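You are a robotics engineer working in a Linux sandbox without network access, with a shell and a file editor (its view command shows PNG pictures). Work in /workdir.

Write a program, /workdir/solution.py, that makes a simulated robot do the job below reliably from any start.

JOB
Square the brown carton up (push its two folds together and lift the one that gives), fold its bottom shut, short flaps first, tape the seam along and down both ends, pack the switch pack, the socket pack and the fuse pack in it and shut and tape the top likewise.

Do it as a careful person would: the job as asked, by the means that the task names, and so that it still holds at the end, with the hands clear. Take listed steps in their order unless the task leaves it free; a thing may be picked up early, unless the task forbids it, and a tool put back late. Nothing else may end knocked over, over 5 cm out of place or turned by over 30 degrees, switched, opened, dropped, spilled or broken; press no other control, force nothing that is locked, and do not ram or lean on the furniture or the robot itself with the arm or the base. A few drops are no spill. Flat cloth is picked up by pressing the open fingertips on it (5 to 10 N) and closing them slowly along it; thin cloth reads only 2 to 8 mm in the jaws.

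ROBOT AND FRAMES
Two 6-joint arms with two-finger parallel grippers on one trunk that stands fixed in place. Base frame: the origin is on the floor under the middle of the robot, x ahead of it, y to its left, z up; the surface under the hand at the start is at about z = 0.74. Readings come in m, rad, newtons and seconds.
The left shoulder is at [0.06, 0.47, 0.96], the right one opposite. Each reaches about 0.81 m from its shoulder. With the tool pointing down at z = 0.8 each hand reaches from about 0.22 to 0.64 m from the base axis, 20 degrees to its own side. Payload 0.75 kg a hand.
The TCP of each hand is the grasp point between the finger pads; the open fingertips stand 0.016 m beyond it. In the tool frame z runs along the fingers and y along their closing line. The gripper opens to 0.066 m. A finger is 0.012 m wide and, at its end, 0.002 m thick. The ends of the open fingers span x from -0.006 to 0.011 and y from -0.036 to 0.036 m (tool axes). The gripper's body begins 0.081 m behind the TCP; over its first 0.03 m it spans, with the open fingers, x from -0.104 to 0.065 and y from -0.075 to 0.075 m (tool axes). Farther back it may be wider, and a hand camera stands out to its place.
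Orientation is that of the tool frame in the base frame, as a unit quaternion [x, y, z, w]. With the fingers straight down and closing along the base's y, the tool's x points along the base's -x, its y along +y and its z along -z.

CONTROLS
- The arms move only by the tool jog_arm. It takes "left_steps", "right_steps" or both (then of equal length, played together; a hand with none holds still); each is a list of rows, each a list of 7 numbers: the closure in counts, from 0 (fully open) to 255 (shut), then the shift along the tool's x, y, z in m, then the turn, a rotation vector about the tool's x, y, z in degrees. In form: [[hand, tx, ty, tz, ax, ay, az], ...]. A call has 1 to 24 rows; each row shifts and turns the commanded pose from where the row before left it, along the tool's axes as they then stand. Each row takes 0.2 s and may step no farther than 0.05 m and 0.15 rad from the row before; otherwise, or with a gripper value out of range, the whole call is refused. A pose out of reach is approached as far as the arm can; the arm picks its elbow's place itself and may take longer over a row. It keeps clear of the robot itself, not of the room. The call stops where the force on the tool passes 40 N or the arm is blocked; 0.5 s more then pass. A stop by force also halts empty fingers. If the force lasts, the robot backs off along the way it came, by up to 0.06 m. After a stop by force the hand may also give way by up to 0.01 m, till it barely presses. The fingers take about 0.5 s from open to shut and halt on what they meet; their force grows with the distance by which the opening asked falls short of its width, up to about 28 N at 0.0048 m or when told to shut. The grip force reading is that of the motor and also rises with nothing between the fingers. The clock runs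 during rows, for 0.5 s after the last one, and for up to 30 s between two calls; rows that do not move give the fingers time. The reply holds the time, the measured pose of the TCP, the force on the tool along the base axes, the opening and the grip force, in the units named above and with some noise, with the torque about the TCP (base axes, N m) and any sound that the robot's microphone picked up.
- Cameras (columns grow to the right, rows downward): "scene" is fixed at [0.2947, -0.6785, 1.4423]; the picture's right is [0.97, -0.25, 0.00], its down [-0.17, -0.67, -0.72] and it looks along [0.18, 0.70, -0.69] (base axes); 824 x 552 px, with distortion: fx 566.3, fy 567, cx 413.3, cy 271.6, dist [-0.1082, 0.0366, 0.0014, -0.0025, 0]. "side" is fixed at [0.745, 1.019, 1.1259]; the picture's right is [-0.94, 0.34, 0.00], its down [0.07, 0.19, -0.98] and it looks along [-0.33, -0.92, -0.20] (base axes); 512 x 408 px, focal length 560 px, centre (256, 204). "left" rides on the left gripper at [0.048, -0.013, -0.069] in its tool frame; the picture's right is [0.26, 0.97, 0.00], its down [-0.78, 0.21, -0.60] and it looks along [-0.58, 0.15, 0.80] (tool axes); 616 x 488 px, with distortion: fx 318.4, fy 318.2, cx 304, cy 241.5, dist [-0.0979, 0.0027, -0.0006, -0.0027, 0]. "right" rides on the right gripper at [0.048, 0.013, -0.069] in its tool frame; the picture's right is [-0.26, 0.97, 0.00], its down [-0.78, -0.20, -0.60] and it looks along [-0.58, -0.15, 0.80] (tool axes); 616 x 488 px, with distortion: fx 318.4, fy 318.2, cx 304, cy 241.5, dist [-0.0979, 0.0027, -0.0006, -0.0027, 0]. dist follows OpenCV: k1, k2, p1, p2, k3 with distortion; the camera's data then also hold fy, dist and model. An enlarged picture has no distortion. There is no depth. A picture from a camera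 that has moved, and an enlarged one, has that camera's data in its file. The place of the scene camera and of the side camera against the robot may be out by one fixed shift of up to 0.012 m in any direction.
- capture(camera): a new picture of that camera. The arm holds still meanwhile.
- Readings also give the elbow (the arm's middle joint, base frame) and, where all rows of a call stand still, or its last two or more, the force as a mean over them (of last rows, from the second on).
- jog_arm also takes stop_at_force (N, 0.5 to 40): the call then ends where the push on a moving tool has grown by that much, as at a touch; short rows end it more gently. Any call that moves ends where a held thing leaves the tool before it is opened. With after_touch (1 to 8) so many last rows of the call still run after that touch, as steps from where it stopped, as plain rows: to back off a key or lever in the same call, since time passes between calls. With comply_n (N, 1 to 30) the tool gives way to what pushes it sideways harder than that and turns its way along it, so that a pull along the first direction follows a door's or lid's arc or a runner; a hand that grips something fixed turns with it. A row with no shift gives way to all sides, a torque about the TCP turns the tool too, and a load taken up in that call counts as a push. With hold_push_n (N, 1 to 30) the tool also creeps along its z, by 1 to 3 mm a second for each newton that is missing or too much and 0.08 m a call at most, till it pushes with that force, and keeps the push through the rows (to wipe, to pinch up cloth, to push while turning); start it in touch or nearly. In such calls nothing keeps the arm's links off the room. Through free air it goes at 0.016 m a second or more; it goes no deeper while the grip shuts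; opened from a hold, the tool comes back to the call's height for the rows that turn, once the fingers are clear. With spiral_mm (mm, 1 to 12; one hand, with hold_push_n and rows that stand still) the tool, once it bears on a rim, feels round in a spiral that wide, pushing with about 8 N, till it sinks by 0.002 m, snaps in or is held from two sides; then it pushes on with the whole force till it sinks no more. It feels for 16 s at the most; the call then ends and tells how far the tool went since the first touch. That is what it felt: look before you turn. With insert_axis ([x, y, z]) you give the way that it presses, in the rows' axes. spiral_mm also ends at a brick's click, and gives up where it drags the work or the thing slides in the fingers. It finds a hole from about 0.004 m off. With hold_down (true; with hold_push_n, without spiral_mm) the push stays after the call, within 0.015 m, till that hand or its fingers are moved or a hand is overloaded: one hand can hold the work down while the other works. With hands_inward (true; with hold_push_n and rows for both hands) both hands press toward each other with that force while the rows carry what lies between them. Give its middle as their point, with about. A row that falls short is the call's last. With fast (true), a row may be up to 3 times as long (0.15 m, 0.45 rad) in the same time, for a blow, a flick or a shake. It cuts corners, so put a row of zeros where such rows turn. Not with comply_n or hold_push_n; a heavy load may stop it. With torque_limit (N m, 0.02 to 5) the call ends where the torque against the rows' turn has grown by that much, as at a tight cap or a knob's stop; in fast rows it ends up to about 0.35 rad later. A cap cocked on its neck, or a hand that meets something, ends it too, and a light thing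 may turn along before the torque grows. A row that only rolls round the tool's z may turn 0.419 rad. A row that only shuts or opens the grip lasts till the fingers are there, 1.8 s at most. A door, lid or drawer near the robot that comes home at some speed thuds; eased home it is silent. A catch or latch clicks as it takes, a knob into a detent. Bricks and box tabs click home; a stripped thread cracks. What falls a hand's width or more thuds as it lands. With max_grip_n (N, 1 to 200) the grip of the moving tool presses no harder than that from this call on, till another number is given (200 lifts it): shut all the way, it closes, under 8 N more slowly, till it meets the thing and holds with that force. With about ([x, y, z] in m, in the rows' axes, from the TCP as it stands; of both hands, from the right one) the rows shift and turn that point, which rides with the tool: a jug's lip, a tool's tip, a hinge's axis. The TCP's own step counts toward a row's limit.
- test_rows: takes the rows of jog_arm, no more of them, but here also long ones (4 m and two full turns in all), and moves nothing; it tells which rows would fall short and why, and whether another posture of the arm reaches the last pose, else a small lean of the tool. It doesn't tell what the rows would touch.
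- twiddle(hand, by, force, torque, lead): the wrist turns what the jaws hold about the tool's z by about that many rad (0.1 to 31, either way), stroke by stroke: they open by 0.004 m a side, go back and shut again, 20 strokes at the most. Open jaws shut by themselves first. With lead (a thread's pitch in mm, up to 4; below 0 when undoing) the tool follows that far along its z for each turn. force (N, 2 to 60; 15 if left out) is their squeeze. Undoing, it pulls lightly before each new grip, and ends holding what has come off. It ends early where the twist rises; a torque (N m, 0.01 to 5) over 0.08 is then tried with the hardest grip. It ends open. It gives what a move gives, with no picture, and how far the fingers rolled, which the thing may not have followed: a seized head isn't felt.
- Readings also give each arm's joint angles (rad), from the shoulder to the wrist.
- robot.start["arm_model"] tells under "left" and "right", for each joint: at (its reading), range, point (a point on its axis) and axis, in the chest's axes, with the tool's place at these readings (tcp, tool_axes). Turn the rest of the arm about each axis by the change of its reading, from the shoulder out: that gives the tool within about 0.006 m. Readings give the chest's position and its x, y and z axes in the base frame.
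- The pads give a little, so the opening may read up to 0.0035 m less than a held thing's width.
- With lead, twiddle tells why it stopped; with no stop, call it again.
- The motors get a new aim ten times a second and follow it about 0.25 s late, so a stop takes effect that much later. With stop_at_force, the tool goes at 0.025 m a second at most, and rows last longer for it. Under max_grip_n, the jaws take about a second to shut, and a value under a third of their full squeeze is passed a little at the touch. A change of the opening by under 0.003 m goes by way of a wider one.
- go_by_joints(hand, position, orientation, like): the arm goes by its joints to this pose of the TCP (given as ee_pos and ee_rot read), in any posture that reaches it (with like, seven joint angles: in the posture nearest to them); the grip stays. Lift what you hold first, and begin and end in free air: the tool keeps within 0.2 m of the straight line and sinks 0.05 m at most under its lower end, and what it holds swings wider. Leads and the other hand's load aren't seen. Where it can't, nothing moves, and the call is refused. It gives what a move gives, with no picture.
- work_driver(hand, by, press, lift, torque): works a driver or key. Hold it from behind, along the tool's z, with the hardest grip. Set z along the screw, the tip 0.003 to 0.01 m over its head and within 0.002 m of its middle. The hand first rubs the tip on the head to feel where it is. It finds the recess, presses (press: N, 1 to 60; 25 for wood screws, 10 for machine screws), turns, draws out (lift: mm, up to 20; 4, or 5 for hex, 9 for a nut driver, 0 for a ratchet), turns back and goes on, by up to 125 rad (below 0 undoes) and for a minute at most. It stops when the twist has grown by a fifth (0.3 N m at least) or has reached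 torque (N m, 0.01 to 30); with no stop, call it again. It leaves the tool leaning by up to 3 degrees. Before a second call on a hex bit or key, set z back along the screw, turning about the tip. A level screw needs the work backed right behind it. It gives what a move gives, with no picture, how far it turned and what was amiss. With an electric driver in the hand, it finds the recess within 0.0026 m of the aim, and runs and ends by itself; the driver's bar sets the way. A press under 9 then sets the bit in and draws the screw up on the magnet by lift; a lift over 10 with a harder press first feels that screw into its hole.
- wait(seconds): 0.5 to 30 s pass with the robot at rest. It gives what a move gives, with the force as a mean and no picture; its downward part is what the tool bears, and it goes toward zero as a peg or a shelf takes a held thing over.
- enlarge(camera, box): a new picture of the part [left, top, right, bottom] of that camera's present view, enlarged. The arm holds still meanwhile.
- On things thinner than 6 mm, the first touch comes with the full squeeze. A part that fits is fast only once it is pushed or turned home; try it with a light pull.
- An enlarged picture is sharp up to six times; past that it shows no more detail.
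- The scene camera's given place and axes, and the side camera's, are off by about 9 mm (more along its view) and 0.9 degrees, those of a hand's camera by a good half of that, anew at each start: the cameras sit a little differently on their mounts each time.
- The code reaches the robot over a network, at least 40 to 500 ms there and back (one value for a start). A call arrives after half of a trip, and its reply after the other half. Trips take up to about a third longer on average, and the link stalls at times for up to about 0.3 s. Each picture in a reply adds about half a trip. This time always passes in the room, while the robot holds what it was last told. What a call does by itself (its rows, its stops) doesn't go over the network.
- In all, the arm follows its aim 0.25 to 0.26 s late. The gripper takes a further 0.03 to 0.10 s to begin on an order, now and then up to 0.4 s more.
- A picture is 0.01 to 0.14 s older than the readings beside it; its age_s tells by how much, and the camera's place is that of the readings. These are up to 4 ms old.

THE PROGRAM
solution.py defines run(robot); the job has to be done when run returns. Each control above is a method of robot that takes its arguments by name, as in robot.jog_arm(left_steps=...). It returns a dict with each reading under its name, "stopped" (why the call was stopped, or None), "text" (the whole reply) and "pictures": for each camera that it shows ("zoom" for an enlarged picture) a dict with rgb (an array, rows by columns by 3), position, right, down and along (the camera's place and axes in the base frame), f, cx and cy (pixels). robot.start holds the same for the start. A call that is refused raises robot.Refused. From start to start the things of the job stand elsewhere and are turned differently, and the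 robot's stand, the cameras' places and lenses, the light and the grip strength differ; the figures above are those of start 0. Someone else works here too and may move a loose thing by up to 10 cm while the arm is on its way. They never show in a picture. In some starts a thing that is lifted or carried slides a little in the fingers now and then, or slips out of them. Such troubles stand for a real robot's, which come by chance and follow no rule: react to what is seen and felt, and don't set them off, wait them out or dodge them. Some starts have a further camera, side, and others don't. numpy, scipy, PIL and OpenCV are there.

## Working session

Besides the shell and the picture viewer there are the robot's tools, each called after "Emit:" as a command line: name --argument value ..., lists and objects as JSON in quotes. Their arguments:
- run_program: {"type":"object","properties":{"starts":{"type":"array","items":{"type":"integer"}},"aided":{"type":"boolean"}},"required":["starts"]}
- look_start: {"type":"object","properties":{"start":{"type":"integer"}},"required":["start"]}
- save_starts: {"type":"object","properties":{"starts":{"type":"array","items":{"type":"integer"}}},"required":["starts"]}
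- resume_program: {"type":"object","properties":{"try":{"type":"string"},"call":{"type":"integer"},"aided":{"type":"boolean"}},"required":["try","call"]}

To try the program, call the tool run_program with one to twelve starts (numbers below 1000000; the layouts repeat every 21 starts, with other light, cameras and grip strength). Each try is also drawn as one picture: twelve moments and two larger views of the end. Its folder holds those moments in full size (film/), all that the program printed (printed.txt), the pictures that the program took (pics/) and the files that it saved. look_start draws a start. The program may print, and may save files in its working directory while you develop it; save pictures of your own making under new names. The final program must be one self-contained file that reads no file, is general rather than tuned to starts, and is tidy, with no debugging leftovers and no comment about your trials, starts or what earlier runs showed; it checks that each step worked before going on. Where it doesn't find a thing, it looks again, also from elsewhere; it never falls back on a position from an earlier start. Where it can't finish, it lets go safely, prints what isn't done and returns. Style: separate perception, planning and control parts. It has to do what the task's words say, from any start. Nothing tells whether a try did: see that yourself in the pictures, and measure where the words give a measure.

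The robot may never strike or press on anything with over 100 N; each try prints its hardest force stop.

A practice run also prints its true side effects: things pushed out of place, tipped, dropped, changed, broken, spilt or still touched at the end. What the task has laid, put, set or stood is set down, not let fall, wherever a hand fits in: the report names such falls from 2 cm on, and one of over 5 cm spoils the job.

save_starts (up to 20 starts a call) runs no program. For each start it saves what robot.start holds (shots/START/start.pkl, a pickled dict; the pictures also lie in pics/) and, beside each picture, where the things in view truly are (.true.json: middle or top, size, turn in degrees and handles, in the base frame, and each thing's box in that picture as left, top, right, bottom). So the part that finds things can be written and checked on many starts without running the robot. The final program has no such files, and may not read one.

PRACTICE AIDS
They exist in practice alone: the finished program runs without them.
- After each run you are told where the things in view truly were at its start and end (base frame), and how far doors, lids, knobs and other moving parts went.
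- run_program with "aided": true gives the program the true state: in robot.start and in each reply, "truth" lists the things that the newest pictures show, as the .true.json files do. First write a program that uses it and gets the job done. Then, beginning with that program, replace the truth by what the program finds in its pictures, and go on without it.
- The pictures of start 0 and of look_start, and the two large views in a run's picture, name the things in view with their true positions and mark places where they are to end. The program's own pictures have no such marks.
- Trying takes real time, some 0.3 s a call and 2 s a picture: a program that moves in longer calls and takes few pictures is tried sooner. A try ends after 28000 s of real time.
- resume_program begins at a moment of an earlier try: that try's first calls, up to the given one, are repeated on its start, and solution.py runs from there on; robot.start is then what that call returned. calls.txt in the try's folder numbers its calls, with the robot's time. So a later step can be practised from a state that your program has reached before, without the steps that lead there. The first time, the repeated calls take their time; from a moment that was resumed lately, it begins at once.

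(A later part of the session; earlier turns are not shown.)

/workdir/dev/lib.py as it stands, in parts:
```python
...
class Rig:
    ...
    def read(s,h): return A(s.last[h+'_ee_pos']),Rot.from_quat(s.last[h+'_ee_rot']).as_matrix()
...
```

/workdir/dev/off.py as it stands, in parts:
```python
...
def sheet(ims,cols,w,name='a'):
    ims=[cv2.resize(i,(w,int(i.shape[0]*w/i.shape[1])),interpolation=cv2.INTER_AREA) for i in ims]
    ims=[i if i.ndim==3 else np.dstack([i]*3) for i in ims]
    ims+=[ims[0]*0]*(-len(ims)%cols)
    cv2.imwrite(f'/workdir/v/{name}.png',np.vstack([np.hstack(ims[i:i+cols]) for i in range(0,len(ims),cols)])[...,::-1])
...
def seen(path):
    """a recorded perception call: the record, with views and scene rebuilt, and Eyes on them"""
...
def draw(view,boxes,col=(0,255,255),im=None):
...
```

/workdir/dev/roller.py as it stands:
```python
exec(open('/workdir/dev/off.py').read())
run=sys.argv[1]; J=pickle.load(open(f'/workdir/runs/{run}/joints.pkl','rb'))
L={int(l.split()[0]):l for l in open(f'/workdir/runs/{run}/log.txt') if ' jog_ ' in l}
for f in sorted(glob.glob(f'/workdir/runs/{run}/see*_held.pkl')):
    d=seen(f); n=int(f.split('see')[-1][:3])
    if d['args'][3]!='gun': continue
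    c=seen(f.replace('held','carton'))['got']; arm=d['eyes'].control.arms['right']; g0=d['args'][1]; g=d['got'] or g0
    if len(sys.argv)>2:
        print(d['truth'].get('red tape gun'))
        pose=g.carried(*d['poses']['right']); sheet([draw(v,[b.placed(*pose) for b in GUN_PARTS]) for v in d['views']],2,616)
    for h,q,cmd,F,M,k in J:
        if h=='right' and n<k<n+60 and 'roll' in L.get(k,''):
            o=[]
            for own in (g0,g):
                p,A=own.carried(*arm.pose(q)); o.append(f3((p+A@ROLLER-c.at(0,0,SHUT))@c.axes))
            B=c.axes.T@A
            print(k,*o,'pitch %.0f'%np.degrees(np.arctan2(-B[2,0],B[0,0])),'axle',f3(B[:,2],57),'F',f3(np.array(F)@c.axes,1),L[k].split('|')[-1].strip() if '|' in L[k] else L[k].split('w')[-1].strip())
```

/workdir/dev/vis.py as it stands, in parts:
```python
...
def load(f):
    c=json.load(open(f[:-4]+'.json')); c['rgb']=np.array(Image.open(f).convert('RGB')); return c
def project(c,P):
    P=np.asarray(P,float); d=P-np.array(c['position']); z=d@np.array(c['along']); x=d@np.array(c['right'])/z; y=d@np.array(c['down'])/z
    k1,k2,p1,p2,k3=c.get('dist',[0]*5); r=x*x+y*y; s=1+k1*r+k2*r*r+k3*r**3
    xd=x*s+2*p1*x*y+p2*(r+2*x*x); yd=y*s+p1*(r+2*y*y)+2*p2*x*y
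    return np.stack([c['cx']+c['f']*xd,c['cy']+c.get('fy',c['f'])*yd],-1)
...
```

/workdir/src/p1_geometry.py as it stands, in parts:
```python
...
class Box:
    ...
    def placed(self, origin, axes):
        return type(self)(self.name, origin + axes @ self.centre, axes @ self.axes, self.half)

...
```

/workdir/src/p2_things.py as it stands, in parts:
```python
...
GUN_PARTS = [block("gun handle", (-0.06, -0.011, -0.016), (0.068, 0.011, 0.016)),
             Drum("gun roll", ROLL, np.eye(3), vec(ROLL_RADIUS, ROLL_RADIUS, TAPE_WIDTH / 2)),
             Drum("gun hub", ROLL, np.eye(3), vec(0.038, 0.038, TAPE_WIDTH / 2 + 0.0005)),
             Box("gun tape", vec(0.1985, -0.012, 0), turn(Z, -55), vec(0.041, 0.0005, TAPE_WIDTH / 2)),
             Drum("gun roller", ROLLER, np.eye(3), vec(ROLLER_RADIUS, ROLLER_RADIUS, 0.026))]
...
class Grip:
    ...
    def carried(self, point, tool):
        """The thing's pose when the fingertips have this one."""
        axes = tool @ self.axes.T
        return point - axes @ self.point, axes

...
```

```bash
cd /workdir && cat src/p6_views.py src/p2_things.py; grep -E "see held|rip|snap" runs/065_start16/log.txt | awk '{print $1,$2,$3,$4,$(NF-2),$(NF-1),$NF}' | grep -E "held" ; grep "see held" runs/06[45]_start16/log.txt
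```

```text
# ======================================================================================
# Perception: pictures and calibration
# ======================================================================================

# Postures from which the hands' cameras see the whole table, with every joint at varied angles.
SURVEY = {"left": [[0.98, 0.21, 1.71, 0.06, 0.7, 0.44], [1.07, 0.31, 1.73, -0.96, 1.09, -0.72],
                   [0.69, 0.6, 0.96, 0.1, 1.83, 0.34], [0.73, 0.56, 0.76, 0.4, 1.69, 0.68],
                   [0.18, 0.27, 1.29, 0.52, 1.68, -0.55], [-0.28, 0.15, 1.93, 1.02, 1.55, 0.06],
                   [-0.01, 0.01, 2.05, -2.33, -1.43, 2.46], [0.91, 0.62, 0.8, 2.78, -1.47, 1.74]],
          "right": [[0.78, 0.22, 1.46, 0.11, 1.36, 0.47], [1.09, 0.4, 1.48, -0.61, 1.69, 0.55],
                    [1.11, 0.19, 1.92, -0.84, 1.3, -0.51], [1.2, 0.31, 1.11, -0.61, 1.77, -2.16],
                    [1.05, 0.76, 0.88, -0.85, 1.96, -1.43], [0.41, 0.41, 0.94, -0.43, 1.99, -1.66],
                    [-0.04, 0.1, 1.55, 0.58, 1.58, -0.42], [-0.24, 0.05, 1.86, -2.14, -1.45, -2.33]]}
FINGER_OUTLINE = np.array([[x, y, z] for xs, ys, z in (((-0.003, 0.008), (0, 0.003), 0.016),
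                                                       ((-0.047, 0.021), (0.012, 0.042), -0.056))
                           for x in xs for y in ys])
BALL = unit([point for point in itertools.product((-1, 0, 1), repeat=3) if any(point)])


def camera_pose(picture):
    return np.array(picture["position"]), np.column_stack([picture[key] for key in ("right", "down", "along")])


def given_mount(reading, hand):
    """The place of a hand's camera in the tool's frame, as the robot gives it."""
    position, axes = camera_pose(reading["pictures"][hand])
    tool = Rotation.from_quat(reading[hand + "_ee_rot"]).as_matrix()
    return tool.T @ (position - reading[hand + "_ee_pos"]), from_rotvec(to_rotvec(tool.T @ axes))


class View:
    """A picture from a hand's camera, freed of distortion. `free` is false where it shows the robot."""

    def __init__(self, picture, hand, mount, arms, postures, openings):
        self.arms, self.hand, self.postures, self.openings = arms, hand, dict(postures), dict(openings)
        self.f, self.middle = picture["f"], vec(picture["cx"], picture["cy"])
        pinhole = np.array([[self.f, 0, self.middle[0]], [0, self.f, self.middle[1]], [0, 0, 1]])
        lens = pinhole + np.diag([0, picture.get("fy", self.f) - self.f, 0])
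        self.rgb = cv2.undistort(np.ascontiguousarray(picture["rgb"][..., :3]), lens,
                                 np.array(picture.get("dist", [0.0] * 5)), None, pinhole)
        position, axes = camera_pose(picture)
        tool = from_rotvec(to_rotvec(axes)) @ mount[1].T
        fine = arms[hand].read_joints(position - tool @ mount[0], tool, postures[hand][4] < 0)
        if np.abs(fine - postures[hand]).max() < 0.015:
            self.postures[hand] = fine
        self.place()

    def place(self):
        """Work out the camera's pose and the robot's outline from the arms' present calibration."""
        arm = self.arms[self.hand]
        point, tool = arm.pose(self.postures[self.hand], at=np.zeros(3))
        self.position, self.axes = point + tool @ arm.camera[0], tool @ arm.camera[1]
        hidden = np.zeros(self.rgb.shape[:2], np.uint8)
        for side in (1, -1):
            finger = (FINGER_OUTLINE + self.openings[self.hand] / 2 * Y) * vec(1, side, 1)
            self.paint(hidden, point + finger @ tool.T)
        partner = other(self.hand)
        centres, radii = self.arms[partner].spheres(self.postures[partner], self.openings[partner])
        first = FINGERS + len(BODY_SPHERES)
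        for k, (centre, radius) in enumerate(zip(centres, radii + 0.012)):
            if not first <= k < first + len(self.arms[partner].held):
                self.paint(hidden, centre + radius * BALL)
        self.free = cv2.dilate(hidden, np.ones((11, 11), np.uint8)) == 0

    def paint(self, image, points, scale=1.0):
        """Fill in the outline of a convex body, in an image of that scale."""
        if ((points - self.position) @ self.axes[:, 2]).max() > 0.01:
            pixels = (np.clip(self.project(points), -9999, 9999) + 0.5) * scale - 0.5
            cv2.fillConvexPoly(image, cv2.convexHull(np.round(16 * pixels).astype(np.int32)), 1, shift=4)

    def rays(self, pixels):
        flat = (pixels - self.middle) / self.f
        return np.concatenate([flat, np.ones_like(flat[..., :1])], -1) @ self.axes.T

    def project(self, points):
        """Pixels of points; those behind the camera land far outside the picture."""
        local = (points - self.position) @ self.axes
        return self.middle + self.f * local[..., :2] / np.maximum(local[..., 2:], 0.005)

    def sample(self, image, pixels):
        """An image's values at pixels (rows by columns by 2), 0 outside of it."""
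        return cv2.remap(image, np.clip(pixels, -9, 9999).astype(np.float32), None, cv2.INTER_LINEAR)


def match_views(views):
    """Pairs of features: the indices of the two views, and the two rays in their cameras' axes."""
    sift, features, pairs = cv2.SIFT_create(1200, contrastThreshold=0.015), [], []
    for view in views:
        free = ndimage.binary_erosion(view.free, iterations=4).astype(np.uint8)
        keys, codes = sift.detectAndCompute(cv2.cvtColor(view.rgb, cv2.COLOR_RGB2GRAY), free)
        if len(keys) < 20:
            features.append(None)
            continue
        flat = (np.array([key.pt for key in keys]) - 0.25 - view.middle) / view.f
        features.append((np.c_[flat, np.ones(len(flat))], np.sqrt(codes / codes.sum(1, keepdims=True))))
    for i, j in itertools.combinations([k for k, own in enumerate(features) if own is not None], 2):
        likeness = features[i][1] @ features[j][1].T
        best = likeness.argmax(1)
        rows = np.arange(len(best))
        nearest = likeness[rows, best]
        mutual = nearest >= likeness.max(0)[best]
        likeness[rows, best] = 0
        good = mutual & (1 - nearest < 0.6 * (1 - likeness.max(1)))
        if good.sum() < 12:
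            continue
        a, b = features[i][0][good], features[j][0][best[good]]
        _, agree = cv2.findEssentialMat(a[:, :2], b[:, :2], np.eye(3), cv2.RANSAC, 0.99, 1.2 / views[i].f, 300)
        if agree is not None and np.count_nonzero(agree) >= 12:
            chosen = np.random.default_rng(0).permutation(np.flatnonzero(agree))[:60]
            pairs += [(i, j, a[k], b[k]) for k in chosen]
    if len(pairs) < 100:
        raise Failure("the pictures have too little in common to calibrate the arms")
    return [np.array(column) for column in zip(*pairs)]


def softened(misses, scale, weights=1.0):
    """Residuals whose squares grow only slowly for misses beyond the scale."""
    return np.sign(misses) * scale * np.sqrt(weights * np.log1p((misses / scale) ** 2))


class Calibration:
    """Joint offsets, arm seats and camera mounts under which the rays of matched features meet."""

    SPREAD = np.tile(np.r_[[0.05] * 6, [0.005] * 3, [0.01] * 2, [0.004] * 3, [0.007] * 3], 2)

    def __init__(self, views, mounts):
        self.views, self.mounts = views, mounts
        self.first, self.second, *self.rays = match_views(views)
        self.values = np.zeros(len(self.SPREAD))
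        for scale in (12, 3, 1):
            self.values = least_squares(self.residuals, self.values, x_scale=self.SPREAD, max_nfev=12,
                                        args=(scale,)).x
        self.adopt(self.values)

    def apply(self, values):
        for hand, own in zip(HANDS, values.reshape(2, -1)):
            arm, views = self.views[0].arms[hand], [view for view in self.views if view.hand == hand]
            arm.offsets, arm.seat = own[:6], (own[6:9], from_rotvec([*own[9:11], 0]))
            arm.camera = self.mounts[hand][0] + own[11:14], from_rotvec(own[14:]) @ self.mounts[hand][1]
            poses = arm.pose(np.array([view.postures[hand] for view in views]), at=arm.camera[0])
            for view, position, tool in zip(views, *poses):
                view.position, view.axes = position, tool @ arm.camera[1]

    def adopt(self, values):
        self.values = values
        self.apply(values)
        for view in self.views:
            view.place()

    def ray_pairs(self):
        positions, axes = (np.array(own) for own in zip(*((view.position, view.axes) for view in self.views)))
        a, b = (np.einsum("nij,nj->ni", axes[index], rays) for index, rays in zip((self.first, self.second), self.rays))
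        return positions[self.first], positions[self.second] - positions[self.first], a, b

    def misses(self):
        """By how many pixels the rays of each pair miss each other."""
        _, base, a, b = self.ray_pairs()
        across_a, across_b = np.cross(base, a), np.cross(base, b)
        return self.views[0].f * (across_a * b).sum(1) / np.sqrt((across_a ** 2 + across_b ** 2).sum(1))

    def residuals(self, values, scale=1.0):
        self.apply(values)
        return np.r_[softened(self.misses(), scale, 0.5), 2 * values / self.SPREAD]

    def points(self):
        """Where the rays meet."""
        origin, base, a, b = self.ray_pairs()
        normal = np.cross(a, b)
        depth = (np.cross(base, b) * normal).sum(1) / np.maximum((normal ** 2).sum(1), 1e-9)
        sound = (np.abs(self.misses()) < 1) & (depth > 0.1) & (np.linalg.norm(normal, axis=1) > 0.15)
        return (origin + depth[:, None] * a)[sound]


# ======================================================================================
# Models of the things
# ======================================================================================

TABLE = 0.74
BOARD = 0.0035
HALF_LENGTH, HALF_WIDTH = 0.1118, 0.0768         # to the middle of the walls' board
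SHORT_HINGE, LONG_HINGE = 0.0475, 0.051          # from the middle of the walls
FLAP = 0.075
SHUT = LONG_HINGE + BOARD / 2
OPEN_FLAPS, SHUT_FLAPS = (0.0,) * 4, (90.0,) * 4


@dataclass(frozen=True)
class Carton:
    """The carton is a tube with four flaps at either mouth.

    u runs along its long walls, `axis` through the tube and w across. The `upper` mouth is the
    one that `axis` points to: on top when the carton stands, its bottom when it lies. Flaps are
    listed as -u, +u (the short ones), -w, +w; 0 is straight, 90 shut, below 0 splayed.
    `corner` is the angle between the walls: about 2 when flat, 90 when square.
    """
    x: float
    y: float
    yaw: float
    lying: bool = True
    corner: float = 2.0
    upper: tuple = OPEN_FLAPS
    lower: tuple = OPEN_FLAPS

    @property
    def axes(self):
        u = heading(self.yaw)
        axis = np.cross(u, Z) if self.lying else Z
        return np.column_stack([u, np.cross(axis, u), axis])

    @property
    def rise(self):
        """Half the distance between the long walls."""
        return (HALF_WIDTH - BOARD / 2) * sin(self.corner) + BOARD / 2

    @property
    def centre(self):
        if self.lying:
            return vec(self.x, self.y, TABLE + self.rise + BOARD / 2)
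        return vec(self.x, self.y, TABLE + max(SHUT, LONG_HINGE + FLAP * cos(self.lower[2])))

    def at(self, along, across, height):
        return self.centre + self.axes @ vec(along, across, height)

    def ground(self):
        """A tall box over the ground that it takes."""
        along, across = HALF_LENGTH + HALF_WIDTH * abs(cos(self.corner)), HALF_WIDTH + BOARD / 2
        half = vec(along, LONG_HINGE + FLAP if self.lying else across, 1)
        return Box("ground", vec(self.x, self.y, TABLE), turn(Z, self.yaw), half)

    def wall(self, side):
        """Middle, inward normal, hinge height and half length of a wall, in the carton's axes."""
        sign = 1 if side % 2 else -1
        c, s = cos(self.corner), sin(self.corner)
        if side < 2:
            return sign * vec(0.11 + s * BOARD / 2, -c * BOARD / 2, 0), -sign * vec(s, -c, 0), SHORT_HINGE, 0.075
        return sign * vec(0.075 * c, self.rise, 0), -sign * Y, LONG_HINGE, 0.11

    def hinge(self, side):
        """Middle of an upper flap's hinge, and its wall's inward normal."""
        middle, inward, height, _ = self.wall(side)
        return self.centre + self.axes @ (middle + height * Z), self.axes @ inward

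    def boxes(self):
        out = []
        for side in range(4):
            middle, inward, height, length = self.wall(side)
            edge = np.cross(Z, inward)
            out.append(Box(f"carton wall {side}", middle, np.column_stack([inward, edge, Z]),
                           vec(BOARD / 2, length, height)))
            for mouth, sign, angles in (("upper", 1, self.upper), ("lower", -1, self.lower)):
                tilt = angles[side]
                along = sign * cos(tilt) * Z + sin(tilt) * inward
                out.append(Box(f"carton {mouth} flap {side}", middle + sign * height * Z + along * FLAP / 2,
                               np.column_stack([np.cross(edge, along), edge, along]),
                               vec(BOARD / 2, length - 0.001, FLAP / 2)))
        centre, axes = self.centre, self.axes
        return [box.placed(centre, axes) for box in out]


PACK_SIZES = {"switch pack": (0.115, 0.056, 0.034), "socket pack": (0.115, 0.056, 0.038),
              "fuse pack": (0.085, 0.05, 0.034)}


@dataclass(frozen=True)
class Pack:
    name: str
    x: float
    y: float
    yaw: float
    size: tuple
    foot: float = TABLE

    @property
    def centre(self):
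        return vec(self.x, self.y, self.foot + self.size[2] / 2)

    @property
    def axes(self):
        return turn(Z, self.yaw)

    def boxes(self):
        return [Box(self.name, self.centre, self.axes, vec(*self.size) / 2)]

    def spheres(self):
        length, width, height = np.array(self.size) / 2
        return np.array([[along, across, 0, height + 0.003] for across in (height - width, width - height)
                         for along in np.linspace(height - length, length - height, 4)])


# The tape gun's frame: origin in the middle of the handle, x toward the nose, z up when it lies.
GUN_HEIGHT = 0.029
ROLL, ROLL_RADIUS = vec(0.1283, 0.0267, 0), 0.054
ROLLER, ROLLER_RADIUS = vec(0.2335, -0.0335, 0), 0.0125
TAPE_WIDTH = 0.048
GUN_MASS, GUN_BALANCE = 0.55, vec(0.12, 0, 0)
GUN_PARTS = [block("gun handle", (-0.06, -0.011, -0.016), (0.068, 0.011, 0.016)),
             Drum("gun roll", ROLL, np.eye(3), vec(ROLL_RADIUS, ROLL_RADIUS, TAPE_WIDTH / 2)),
             Drum("gun hub", ROLL, np.eye(3), vec(0.038, 0.038, TAPE_WIDTH / 2 + 0.0005)),
             Box("gun tape", vec(0.1985, -0.012, 0), turn(Z, -55), vec(0.041, 0.0005, TAPE_WIDTH / 2)),
             Drum("gun roller", ROLLER, np.eye(3), vec(ROLLER_RADIUS, ROLLER_RADIUS, 0.026))]
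GUN_SPHERES = np.array([[-0.045, 0, 0, 0.02], [0, 0, 0, 0.02], [*ROLLER, 0.029], [0.2, -0.01, 0, 0.029]]
                       + [[*(ROLL + 0.03 * heading(a)), 0.029] for a in range(0, 360, 60)])


@dataclass(frozen=True)
class Gun:
    x: float
    y: float
    yaw: float

    @property
    def centre(self):
        return vec(self.x, self.y, TABLE + GUN_HEIGHT)

    @property
    def axes(self):
        return turn(Z, self.yaw)

    def boxes(self):
        return [box.placed(self.centre, self.axes) for box in GUN_PARTS]


@dataclass
class Grip:
    """The pose of the fingertips in the frame of a thing."""
    point: np.ndarray
    axes: np.ndarray

    def on(self, centre, axes):
        """The fingertips' pose when the thing has this one."""
        return centre + axes @ self.point, axes @ self.axes

    def carried(self, point, tool):
        """The thing's pose when the fingertips have this one."""
        axes = tool @ self.axes.T
        return point - axes @ self.point, axes

    def in_tool(self, points):
        return (points - self.point) @ self.axes + TIP

    def spheres(self, spheres):
        return np.column_stack([self.in_tool(spheres[:, :3]), spheres[:, 3]])


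@dataclass
class Scene:
    """What is known to stand on the table."""
    carton: Carton = None
    gun: Gun = None
    packs: dict = field(default_factory=dict)
    fixtures: list = field(default_factory=list)
    table: np.ndarray = None                     # outline of the table top

    def boxes(self, without=()):
        things = [thing for thing in (self.carton, self.gun, *self.packs.values()) if thing is not None]
        boxes = [box for thing in things for box in thing.boxes()] + self.fixtures + [PLATFORM]
        return [box for box in boxes if not box.name.startswith(tuple(without))]

    def on_table(self, points):
        """How far points lie within the table's outline."""
        sides = unit(np.roll(self.table, -1, 0) - self.table)
        inward = sides[:, ::-1] * vec(-1, 1)
        inward *= np.sign(((self.table.mean(0) - self.table) * inward).sum(1))[:, None]
        return (points[..., :2] @ inward.T - (self.table * inward).sum(1)).min(-1)
221 see held n2 q[0.43] 0s none
265 see held n2 -4)(3 6 -4)
329 see held n2 -5)(0 1 -1)
371 see held n2 -4)(4 6 -6)
435 see held n2 -2)(1 -1 -1)
477 see held n2 -1)(4 3 -3)
542 see held n2 -5)(-3 0 3)
566 see held n2 -5)(-4 0 2)
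runs/064_start16/log.txt:218 see held n2 q[0.59] 0s (-2 6 0)(-3 2 -1)
runs/065_start16/log.txt:221 see held n2 q[0.43] 0s none
runs/065_start16/log.txt:265 see held n2 q[0.54] 0s (4 14 -4)(3 6 -4)
runs/065_start16/log.txt:329 see held n2 q[0.62] 0s (4 5 -5)(0 1 -1)
runs/065_start16/log.txt:371 see held n2 q[0.55] 0s (6 13 -4)(4 6 -6)
runs/065_start16/log.txt:435 see held n2 q[0.63] 0s (5 2 -2)(1 -1 -1)
runs/065_start16/log.txt:477 see held n2 q[0.55] 0s (9 11 -1)(4 3 -3)
runs/065_start16/log.txt:542 see held n2 q[0.66] 0s (-4 3 -5)(-3 0 3)
runs/065_start16/log.txt:566 see held n2 q[0.67] 0s (-3 3 -5)(-4 0 2)
```

```bash
cd /workdir && cat > dev/h1.py <<'E'
exec(open('/workdir/dev/off.py').read())
ims=[]
for f in sys.argv[1:]:
    d=seen(glob.glob('/workdir/runs/'+f+'_held.pkl')[0]); g0=d['args'][1]; g=d['got'] or g0
    print(f, d['truth'].get('red tape gun'))
    p,A=g.carried(*d['poses']['right']); p0,A0=g0.carried(*d['poses']['right'])
    print(' handle fit',p,'prior',p0,'shift',d['shift'],'A',A[:,0],A[:,2])
    for v in d['views']:
        im=draw(v,[b.placed(p,A) for b in GUN_PARTS]); im[~v.free]=im[~v.free]//2+40; ims.append(im)
sheet(ims,2,616)
E
OMP_NUM_THREADS=1 python3 dev/h1.py 065_start16/see221 065_start16/see265
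```

```text
065_start16/see221 {'name': 'red tape gun', 'centre': [0.551, -0.195, 1.091], 'size': [0.307, 0.125, 0.058], 'yaw': -22.0, 'tilt': 92, 'foot_top_z': [0.931, 1.251], 'handles': [[0.527, -0.181, 1.182]], 'n': 221}
 handle fit [ 0.523 -0.186  1.183] prior [ 0.523 -0.186  1.183] shift [-0.004 -0.004 -0.846] A [ 0.073 -0.053 -0.996] [-0.606 -0.796 -0.003]
065_start16/see265 {'name': 'red tape gun', 'centre': [0.553, -0.191, 1.091], 'size': [0.307, 0.125, 0.058], 'yaw': 14.0, 'tilt': 99, 'foot_top_z': [0.928, 1.254], 'handles': [[0.522, -0.185, 1.181]], 'n': 265}
 handle fit [ 0.537 -0.197  1.184] prior [ 0.522 -0.185  1.184] shift [-0.004 -0.004 -0.846] A [ 0.06   0.088 -0.994] [-0.604 -0.79  -0.106]
```

View /workdir/v/a.png

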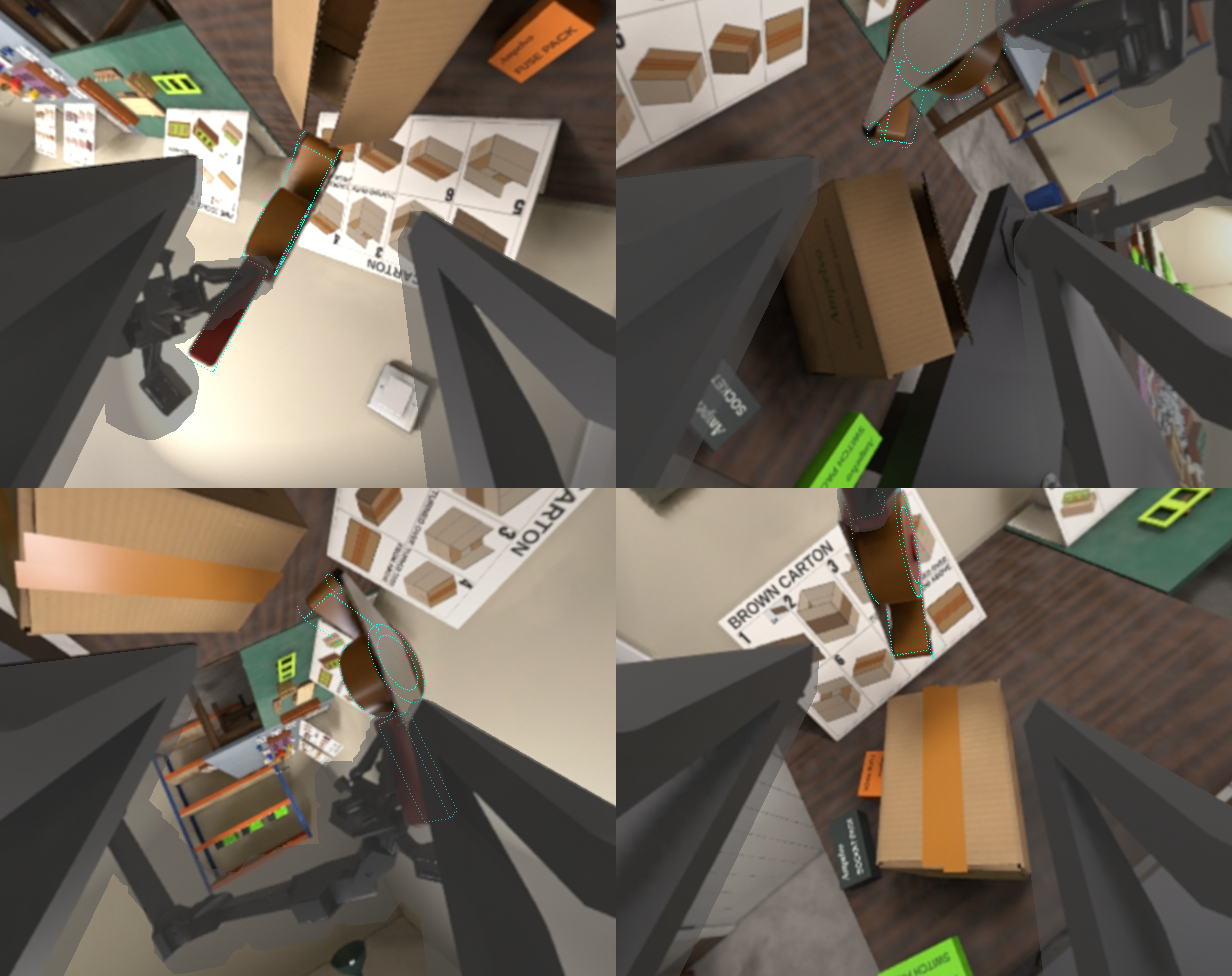

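```bash
cd /workdir && OMP_NUM_THREADS=1 python3 dev/roller.py 065_start16 | awk '$1<257 || ($1>329 && $1<363) || ($1>435 && $1<469) || ($1>542&&$1<600)' | sort -n -u -k1,1 | cut -c1-150 | sed 's/(90 90 [89][09] 90)//; s/h-90 u0 c88//'
```

```text
226 (139 4 -56) (139 4 -56) pitch 85 axle (0 -57 -0) F (-0 3 -2) (388 -80 866) y-36  
227 (142 3 -55) (142 3 -55) pitch 85 axle (0 -57 -0) F (3 11 -4) (388 -80 866) y-36  
228 (120 -3 -54) (120 -3 -54) pitch 84 axle (-1 -57 -0) F (7 10 -3) (388 -80 866) y-36  
229 (119 -1 -33) (119 -1 -33) pitch 84 axle (-0 -57 0) F (5 2 -9) (388 -80 866) y-36  
230 (119 0 -12) (119 0 -12) pitch 84 axle (-0 -57 0) F (2 0 -9) (388 -80 867) y-36  
231 (118 1 1) (118 1 1) pitch 84 axle (-1 -57 -0) F (-1 -9 -8) (388 -79 866) y-36  
232 (112 3 9) (112 3 9) pitch 84 axle (-1 -57 -0) F (-3 -10 -9) (388 -79 866) y-36  
233 (113 3 7) (113 3 7) pitch 82 axle (-0 -57 -1) F (6 11 3) (388 -79 866) y-36  
234 (110 0 7) (110 0 7) pitch 75 axle (-0 -57 -1) F (7 11 1) (388 -79 866) y-36   heard: rip
235 (73 6 13) (73 6 13) pitch 71 axle (1 -57 -2) F (1 10 3) (388 -79 866) y-36   heard: rip
236 (53 2 12) (53 2 12) pitch 69 axle (1 -57 -1) F (1 10 3) (388 -79 866) y-36   heard: rip
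237 (34 2 12) (34 2 12) pitch 69 axle (1 -57 -2) F (2 2 1) (388 -79 866) y-36   heard: rip
240 (4 1 12) (4 1 12) pitch 64 axle (1 -57 -2) F (4 -6 -1) (388 -79 866) y-36   heard: rip, rip
241 (-24 -1 11) (-24 -1 11) pitch 59 axle (1 -57 -1) F (5 -7 -1) (388 -79 866) y-36   heard: rip
242 (-55 -1 9) (-55 -1 9) pitch 51 axle (1 -57 -1) F (6 -7 -1) (388 -79 866) y-36   heard: rip, rip
243 (-85 -3 8) (-85 -3 8) pitch 44 axle (0 -57 -1) F (7 -7 -1) (388 -79 866) y-36   heard: rip, rip
244 (-100 -2 8) (-100 -2 8) pitch 41 axle (1 -57 -1) F (9 -8 -2) (388 -79 866) y-36  
247 (-112 -2 8) (-112 -2 8) pitch 39 axle (0 -57 -1) F (8 -7 -2) (391 -84 866) y-37  
248 (-127 -2 -3) (-127 -2 -3) pitch 38 axle (1 -57 -1) F (5 -5 -2) (391 -84 866) y-37  
249 (-121 -4 -21) (-121 -4 -21) pitch 37 axle (1 -57 -1) F (-10 5 -2) (392 -86 866) y-37   heard: rip
250 (-118 -2 -32) (-118 -2 -32) pitch 36 axle (2 -57 -1) F (-5 -0 -1) (392 -86 866) y-37  
251 (-118 -2 -46) (-118 -2 -46) pitch 36 axle (2 -57 -1) F (-5 0 0) (392 -86 866) y-37   heard: rip
252 (-118 -1 -62) (-118 -1 -62) pitch 36 axle (1 -57 -1) F (-5 1 0) (392 -86 866) y-37  
253 (-135 2 -58) (-135 2 -58) pitch 63 axle (2 -57 -1) F (-11 8 -1) (392 -86 866) y-37  
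254 (-157 -2 -45) (-157 -2 -45) pitch 62 axle (0 -57 0) F (6 -8 -6) (392 -86 866) y-37  
255 (-152 1 60) (-152 1 60) pitch 70 axle (0 -57 -0) F (-1 -1 -9) (393 -86 866) y-37   heard: snap
256 (-151 1 78) (-151 1 78) pitch 72 axle (0 -57 -0) F (5 -8 -11) (393 -86 866) y-37  
332 (138 -10 -56) (139 2 -56) pitch 85 axle (0 -57 -0) F (4 11 -3) (390 -82 866) y-37  
333 (138 -12 -56) (139 -0 -56) pitch 85 axle (0 -57 -0) F (4 11 -3) (390 -82 866) y-37  
334 (118 -17 -54) (119 -5 -54) pitch 84 axle (-1 -57 -0) F (8 12 -4) (390 -82 866) y-37  
335 (117 -15 -33) (118 -3 -33) pitch 84 axle (-1 -57 0) F (6 2 -10) (390 -82 866) y-37  
336 (117 -13 -11) (119 -1 -11) pitch 84 axle (-1 -57 0) F (3 -4 -9) (390 -82 866) y-37  
337 (115 -11 1) (116 1 1) pitch 84 axle (-1 -57 -0) F (-1 -9 -8) (390 -82 866) y-37  
338 (111 -13 6) (112 -1 6) pitch 84 axle (-1 -57 0) F (2 2 -9) (390 -82 866) y-37  
339 (111 -10 5) (113 2 5) pitch 82 axle (-0 -57 -1) F (6 12 2) (390 -82 866) y-37  
340 (85 -7 12) (87 5 13) pitch 76 axle (0 -57 -2) F (2 9 2) (390 -82 866) y-37   heard: rip
341 (71 -11 12) (72 0 12) pitch 71 axle (0 -57 -2) F (2 9 3) (390 -82 866) y-37   heard: rip
342 (54 -12 11) (56 -0 12) pitch 69 axle (0 -57 -2) F (3 -0 4) (390 -82 866) y-37   heard: rip
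343 (31 -12 11) (32 -0 12) pitch 69 axle (1 -57 -1) F (3 -3 -0) (390 -82 866) y-37   heard: rip
346 (2 -12 11) (3 -0 12) pitch 64 axle (1 -57 -2) F (4 -6 -0) (390 -82 866) y-37   heard: rip, rip
347 (-27 -14 10) (-25 -2 11) pitch 59 axle (0 -57 -2) F (4 -6 -1) (390 -82 866) y-37   heard: rip
348 (-56 -15 9) (-55 -3 10) pitch 51 axle (0 -57 -1) F (6 -7 -1) (390 -82 866) y-37   heard: rip, rip
349 (-87 -15 8) (-86 -3 9) pitch 44 axle (0 -57 -1) F (7 -6 -1) (390 -82 866) y-37   heard: rip, rip
350 (-102 -13 8) (-101 -2 9) pitch 41 axle (0 -57 -1) F (8 -7 -0) (390 -82 866) y-37  
353 (-115 -16 7) (-114 -4 9) pitch 39 axle (0 -57 -1) F (8 -7 -3) (392 -87 866) y-38  
354 (-128 -18 -12) (-127 -7 -11) pitch 39 axle (0 -57 -0) F (7 -7 -5) (393 -88 866) y-38  
355 (-123 -16 -24) (-122 -4 -23) pitch 37 axle (1 -57 -0) F (-5 -1 -0) (393 -88 866) y-37   heard: rip
356 (-120 -13 -35) (-120 -2 -33) pitch 37 axle (2 -57 -1) F (-2 -3 -1) (393 -89 866) y-37  
357 (-120 -14 -49) (-119 -2 -47) pitch 36 axle (1 -57 -1) F (-5 -0 0) (393 -89 866) y-37   heard: rip
358 (-119 -14 -63) (-118 -2 -62) pitch 36 axle (1 -57 -1) F (-6 0 0) (393 -89 866) y-37  
359 (-134 -12 -59) (-133 -0 -58) pitch 63 axle (2 -57 -1) F (-13 8 -1) (394 -89 866) y-37  
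360 (-158 -14 -46) (-157 -2 -45) pitch 62 axle (0 -57 -0) F (8 -9 -6) (394 -89 866) y-37  
361 (-154 -12 58) (-153 -0 59) pitch 70 axle (0 -57 -0) F (-2 1 -8) (394 -89 866) y-37   heard: snap
362 (-153 -11 78) (-152 1 79) pitch 72 axle (0 -57 -1) F (6 -10 -11) (394 -89 866) y-37  
438 (141 -2 -58) (140 1 -56) pitch 85 axle (0 -57 0) F (4 11 -2) (392 -85 866) y-37  
439 (140 -1 -58) (140 2 -56) pitch 85 axle (0 -57 0) F (5 12 -4) (392 -85 866) y-37  
440 (119 -6 -56) (119 -3 -54) pitch 84 axle (-1 -57 0) F (8 12 -4) (392 -85 866) y-37  
441 (119 -4 -35) (118 -1 -33) pitch 84 axle (-0 -57 0) F (5 1 -10) (392 -85 866) y-37  
442 (118 -3 -13) (118 -0 -11) pitch 84 axle (-0 -57 0) F (4 2 -10) (392 -85 866) y-37  
443 (118 -3 -4) (118 -0 -1) pitch 84 axle (-1 -57 0) F (2 -0 -9) (392 -85 866) y-37  
444 (114 -1 5) (113 2 7) pitch 84 axle (-0 -57 -0) F (-2 -6 -8) (392 -85 866) y-37  
445 (113 -1 5) (112 2 7) pitch 82 axle (-0 -57 -1) F (6 11 2) (392 -85 866) y-37  
446 (110 -4 5) (109 -1 7) pitch 75 axle (-0 -57 -1) F (7 10 0) (392 -85 866) y-37   heard: rip
447 (74 1 11) (73 4 13) pitch 71 axle (1 -57 -2) F (1 9 4) (392 -85 866) y-37   heard: rip
448 (55 -2 11) (54 1 13) pitch 69 axle (1 -57 -2) F (1 8 4) (392 -85 866) y-37   heard: rip
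449 (36 -2 11) (35 0 13) pitch 69 axle (1 -57 -1) F (2 -7 -0) (392 -85 866) y-37   heard: rip
452 (5 -3 10) (4 -0 12) pitch 64 axle (1 -57 -1) F (2 -6 0) (392 -85 866) y-37   heard: rip, rip
453 (-24 -5 10) (-25 -2 11) pitch 59 axle (0 -57 -1) F (4 -6 -1) (392 -85 866) y-37   heard: rip
454 (-54 -7 8) (-55 -4 10) pitch 51 axle (1 -57 -1) F (6 -7 -1) (392 -85 866) y-37   heard: rip, rip
455 (-84 -6 7) (-86 -3 9) pitch 44 axle (1 -57 -1) F (8 -8 -1) (392 -85 866) y-37   heard: rip
456 (-99 -5 7) (-101 -2 8) pitch 41 axle (0 -57 -1) F (7 -7 -2) (392 -85 866) y-37   heard: rip
459 (-111 -7 7) (-113 -4 8) pitch 39 axle (0 -57 -1) F (9 -8 -3) (395 -89 866) y-38  
460 (-113 -3 6) (-115 -0 7) pitch 37 axle (1 -57 -1) F (8 -7 1) (395 -89 866) y-38  
461 (-101 -1 3) (-103 2 4) pitch 34 axle (1 -57 -2) F (-10 5 5) (395 -90 866) y-38  
462 (-95 -3 -6) (-97 -0 -5) pitch 33 axle (2 -57 -2) F (-2 1 8) (395 -90 866) y-38   heard: rip
463 (-94 -0 -12) (-96 3 -11) pitch 32 axle (2 -57 -2) F (-1 2 11) (395 -90 866) y-38  
464 (-93 3 -16) (-95 6 -15) pitch 31 axle (3 -57 -3) F (-4 4 15) (395 -90 866) y-38  
465 (-133 3 -10) (-135 5 -8) pitch 59 axle (7 -56 -5) F (-13 -0 17) (397 -87 866) y-38   heard: rip, rip
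466 (-136 2 -10) (-137 5 -8) pitch 59 axle (2 -57 -4) F (5 -4 8) (396 -88 866) y-38  (91 90 90 90) heard: rip
467 (-150 -18 58) (-151 -15 60) pitch 70 axle (0 -57 0) F (-2 1 -9) (395 -89 866) y-38  
468 (-150 -18 76) (-151 -15 78) pitch 72 axle (0 -57 0) F (-0 -1 -10) (395 -89 866) y-38  
545 (127 1 -47) (142 2 -54) pitch 85 axle (1 -57 0) F (2 3 -1) (394 -86 866) y-38  
546 (128 -1 -48) (143 1 -56) pitch 85 axle (1 -57 0) F (5 12 -2) (394 -86 866) y-38  
547 (115 -5 -46) (131 -3 -53) pitch 83 axle (-1 -57 -0) F (8 10 -2) (394 -86 866) y-38   heard: rip
548 (113 -4 -25) (128 -3 -32) pitch 83 axle (-0 -57 0) F (6 1 -11) (392 -85 867) y-38 h-89 u1 c88  heard: rip
549 (111 -2 -2) (127 -0 -9) pitch 83 axle (-1 -57 0) F (3 -9 -9) (392 -85 868) y-38 h-89 u1 c88  heard: rip
550 (108 2 12) (123 3 4) pitch 84 axle (-1 -57 -1) F (0 -9 -7) (394 -86 866) y-38   heard: rip
551 (94 2 16) (110 3 9) pitch 85 axle (-0 -57 -0) F (0 3 -7) (394 -86 866) y-38  
552 (89 3 16) (104 5 8) pitch 83 axle (0 -57 -1) F (4 10 3) (394 -86 866) y-38  
553 (73 0 15) (89 2 9) pitch 77 axle (1 -57 -1) F (3 11 1) (394 -86 866) y-38  
554 (58 -2 14) (74 0 10) pitch 72 axle (1 -57 -2) F (1 10 3) (394 -86 866) y-38  
555 (40 -3 13) (57 -1 10) pitch 69 axle (1 -57 -1) F (0 6 5) (394 -86 866) y-38   heard: rip
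556 (17 -2 14) (34 -0 10) pitch 70 axle (1 -57 -1) F (3 -6 -4) (394 -86 866) y-38  
569 (125 -1 -48) (140 0 -56) pitch 86 axle (1 -57 0) F (1 3 0) (394 -86 866) y-38  
570 (125 -2 -49) (140 -0 -57) pitch 86 axle (2 -57 0) F (5 12 -4) (394 -86 866) y-38  
571 (112 -7 -46) (128 -5 -54) pitch 84 axle (0 -57 0) F (9 11 -3) (394 -86 866) y-38   heard: rip
572 (109 -5 -26) (125 -3 -33) pitch 84 axle (1 -57 0) F (4 -0 -9) (392 -85 867) y-38 h-89 u1 c88  heard: rip
573 (109 -4 -3) (124 -2 -11) pitch 84 axle (1 -57 0) F (4 -3 -9) (392 -85 868) y-38 h-89 u1 c88  heard: rip
574 (106 -2 10) (121 -0 2) pitch 84 axle (0 -57 0) F (1 -9 -8) (394 -86 866) y-38  
575 (94 -1 17) (109 1 9) pitch 85 axle (1 -57 0) F (-2 -10 -8) (394 -86 866) y-38  
576 (86 2 17) (101 4 9) pitch 84 axle (2 -57 -1) F (4 10 4) (394 -86 866) y-38   heard: rip
577 (71 -1 16) (87 1 10) pitch 77 axle (2 -57 -1) F (2 10 4) (394 -86 866) y-38   heard: rip
578 (57 -3 15) (74 -1 11) pitch 72 axle (2 -57 -1) F (1 9 4) (394 -86 866) y-38   heard: rip
579 (37 -4 15) (53 -2 11) pitch 70 axle (2 -57 -1) F (0 8 2) (394 -86 866) y-38   heard: rip
580 (15 -3 15) (32 -0 11) pitch 70 axle (2 -57 -1) F (2 -2 -1) (394 -86 866) y-38   heard: rip
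583 (-13 -4 14) (4 -1 12) pitch 65 axle (2 -57 -1) F (4 -5 -0) (394 -86 866) y-38   heard: rip, rip
584 (-40 -6 13) (-23 -4 13) pitch 60 axle (2 -57 -1) F (5 -5 -0) (394 -86 866) y-38   heard: rip
585 (-67 -5 12) (-50 -3 14) pitch 51 axle (2 -57 -1) F (6 -6 2) (394 -86 866) y-38   heard: rip, rip
586 (-96 -7 10) (-80 -5 14) pitch 44 axle (1 -57 -1) F (6 -5 2) (394 -86 866) y-38   heard: rip
587 (-111 -6 9) (-95 -4 14) pitch 41 axle (2 -57 -1) F (7 -7 1) (394 -86 866) y-38   heard: rip
590 (-131 -14 -6) (-114 -12 -1) pitch 41 axle (1 -57 0) F (9 -8 -7) (395 -89 866) y-38  
591 (-136 -10 -17) (-120 -8 -12) pitch 39 axle (1 -57 1) F (9 -8 -5) (395 -89 866) y-38  
592 (-127 -9 -32) (-111 -7 -26) pitch 38 axle (1 -57 0) F (-1 0 -1) (395 -89 866) y-38  
593 (-126 -6 -40) (-110 -4 -34) pitch 37 axle (2 -57 0) F (-4 0 -0) (395 -90 866) y-38  
594 (-125 -8 -55) (-109 -6 -49) pitch 37 axle (2 -57 0) F (-4 1 0) (395 -90 866) y-38  
595 (-125 -7 -70) (-109 -5 -64) pitch 37 axle (2 -57 0) F (-4 -0 0) (395 -90 866) y-38  
596 (-146 -6 -59) (-129 -4 -60) pitch 64 axle (3 -57 -0) F (-11 8 -2) (395 -90 866) y-38  
597 (-173 -6 -45) (-156 -4 -47) pitch 63 axle (2 -57 0) F (7 -9 -6) (395 -90 866) y-38  
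598 (-169 -6 61) (-153 -4 57) pitch 71 axle (1 -57 0) F (1 -3 -10) (395 -90 866) y-38  
599 (-168 -6 82) (-152 -4 78) pitch 73 axle (2 -57 0) F (5 -10 -12) (395 -90 866) y-38   heard: snap
```

```bash
cd /workdir && grep -n -B6 -A2 "snap" runs/053*/printed.txt | cut -c1-170 | tail -14; ls runs/065_start16/pics | head -30 | tr '\n' ' '; cat > dev/h2.py <<'E'
exec(open('/workdir/dev/off.py').read())
ims=[]
for f in sys.argv[1:]:
    d=seen(glob.glob('/workdir/runs/'+f+'_carton.pkl')[0]); c=d['got']
    for v in d['views']:
        m=v.project(c.centre+.03*Z); x,y=int(np.clip(m[0]-170,0,616-340)),int(np.clip(m[1]-140,0,488-280)); ims.append(v.rgb[y:y+280,x:x+340])
sheet(ims,4,380)
E
OMP_NUM_THREADS=1 python3 dev/h2.py 065_start16/see265 065_start16/see312 065_start16/see418 065_start16/see612
```

```text
14-20 (-0.105, -0.02, 36) ro [-129.   -2.  -22.] t47 ty3 C [ 5. -2.] 90 [-0.  1. 14.] [-3. 10. -2.] 
15-21 (-0.098, -0.03, 35) ro [-127.   -1.  -37.] t48 ty4 C [ 4. -3.] 90 [-1.  1. 14.] [-4.  4.  1.] heard: rip
16-22 (-0.098, -0.045, 35) ro [-128.   -3.  -51.] t47 ty4 C [ 5. -3.] 90 [-1.  1. 13.] [-4.  4. -0.] heard: rip
17-23 (-0.098, -0.06, 35) ro [-128.   -1.  -66.] t48 ty4 C [ 5. -3.] 90 [-1.  0. 13.] [-4.  5.  0.] 
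18-27 (-0.11, -0.06, 62) ro [-143.   -4.  -57.] t46 ty4 C [ 5. -3.] 90 [-2.  0. 14.] [-2. 13. -1.] 
19-30 (-0.17, -0.05, 62) ro [-183.   -2.  -48.] t47 ty4 C [ 5. -3.] 90 [-2.  0. 13.] [ -0. -13.  -7.] 
20:31 (-0.19, 0.06, 50) ro [-205.   -2.   60.] t47 ty4 C [ 5. -3.] 90 [-1.  1. 13.] [ 1. -2. -4.] heard: snap
242_right.json 242_right.png 245_right.json 245_right.png 260_left.json 260_left.png 264_left.json 264_left.png 308_left.json 308_left.png 311_left.json 311_left.png 360_left.json 360_left.png 361_right.json 361_right.png 363_right.json 363_right.png 376_left.json 376_left.png 379_left.json 379_left.png 420_left.json 420_left.png 423_left.json 423_left.png 471_left.json 471_left.png 472_right.json 472_right.png 
```

View /workdir/v/a.png

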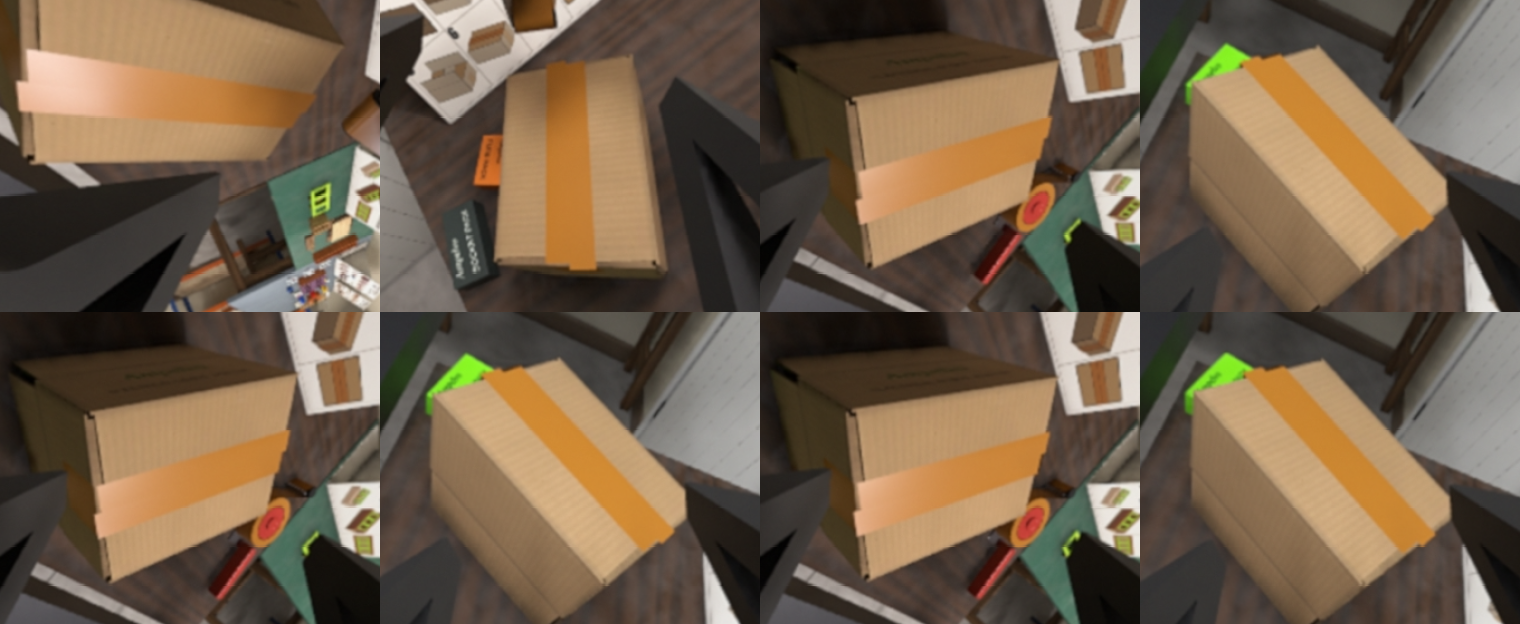

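```bash
cd /workdir && ls runs/065_start16/film; python3 - <<'E'
import cv2,glob,numpy as np,pickle
f=sorted(glob.glob('/workdir/runs/065_start16/film/*.png'))
a=cv2.imread(f[-1]); print(a.shape,f[-1])
d=pickle.load(open('/workdir/runs/065_start16/see612_carton.pkl','rb')); 
b=cv2.imdecode(d['views'][0][0],1)[...,::-1]
g=lambda x:np.uint8(255*(x/255.)**.55)
A=cv2.resize(a[110:330,230:490],None,fx=2.5,fy=2.5,interpolation=cv2.INTER_CUBIC)
B=cv2.resize(g(b[40:260,60:320]),None,fx=2.5,fy=2.5,interpolation=cv2.INTER_CUBIC)
cv2.imwrite('/workdir/v/a.png',np.hstack([A,B]))
E
```

```text
00_0s.png
01_38s.png
02_89s.png
03_165s.png
04_244s.png
05_379s.png
06_523s.png
07_804s.png
08_945s.png
09_1111s.png
10_1369s.png
11_1575s.png
(400, 640, 3) /workdir/runs/065_start16/film/11_1575s.png
```

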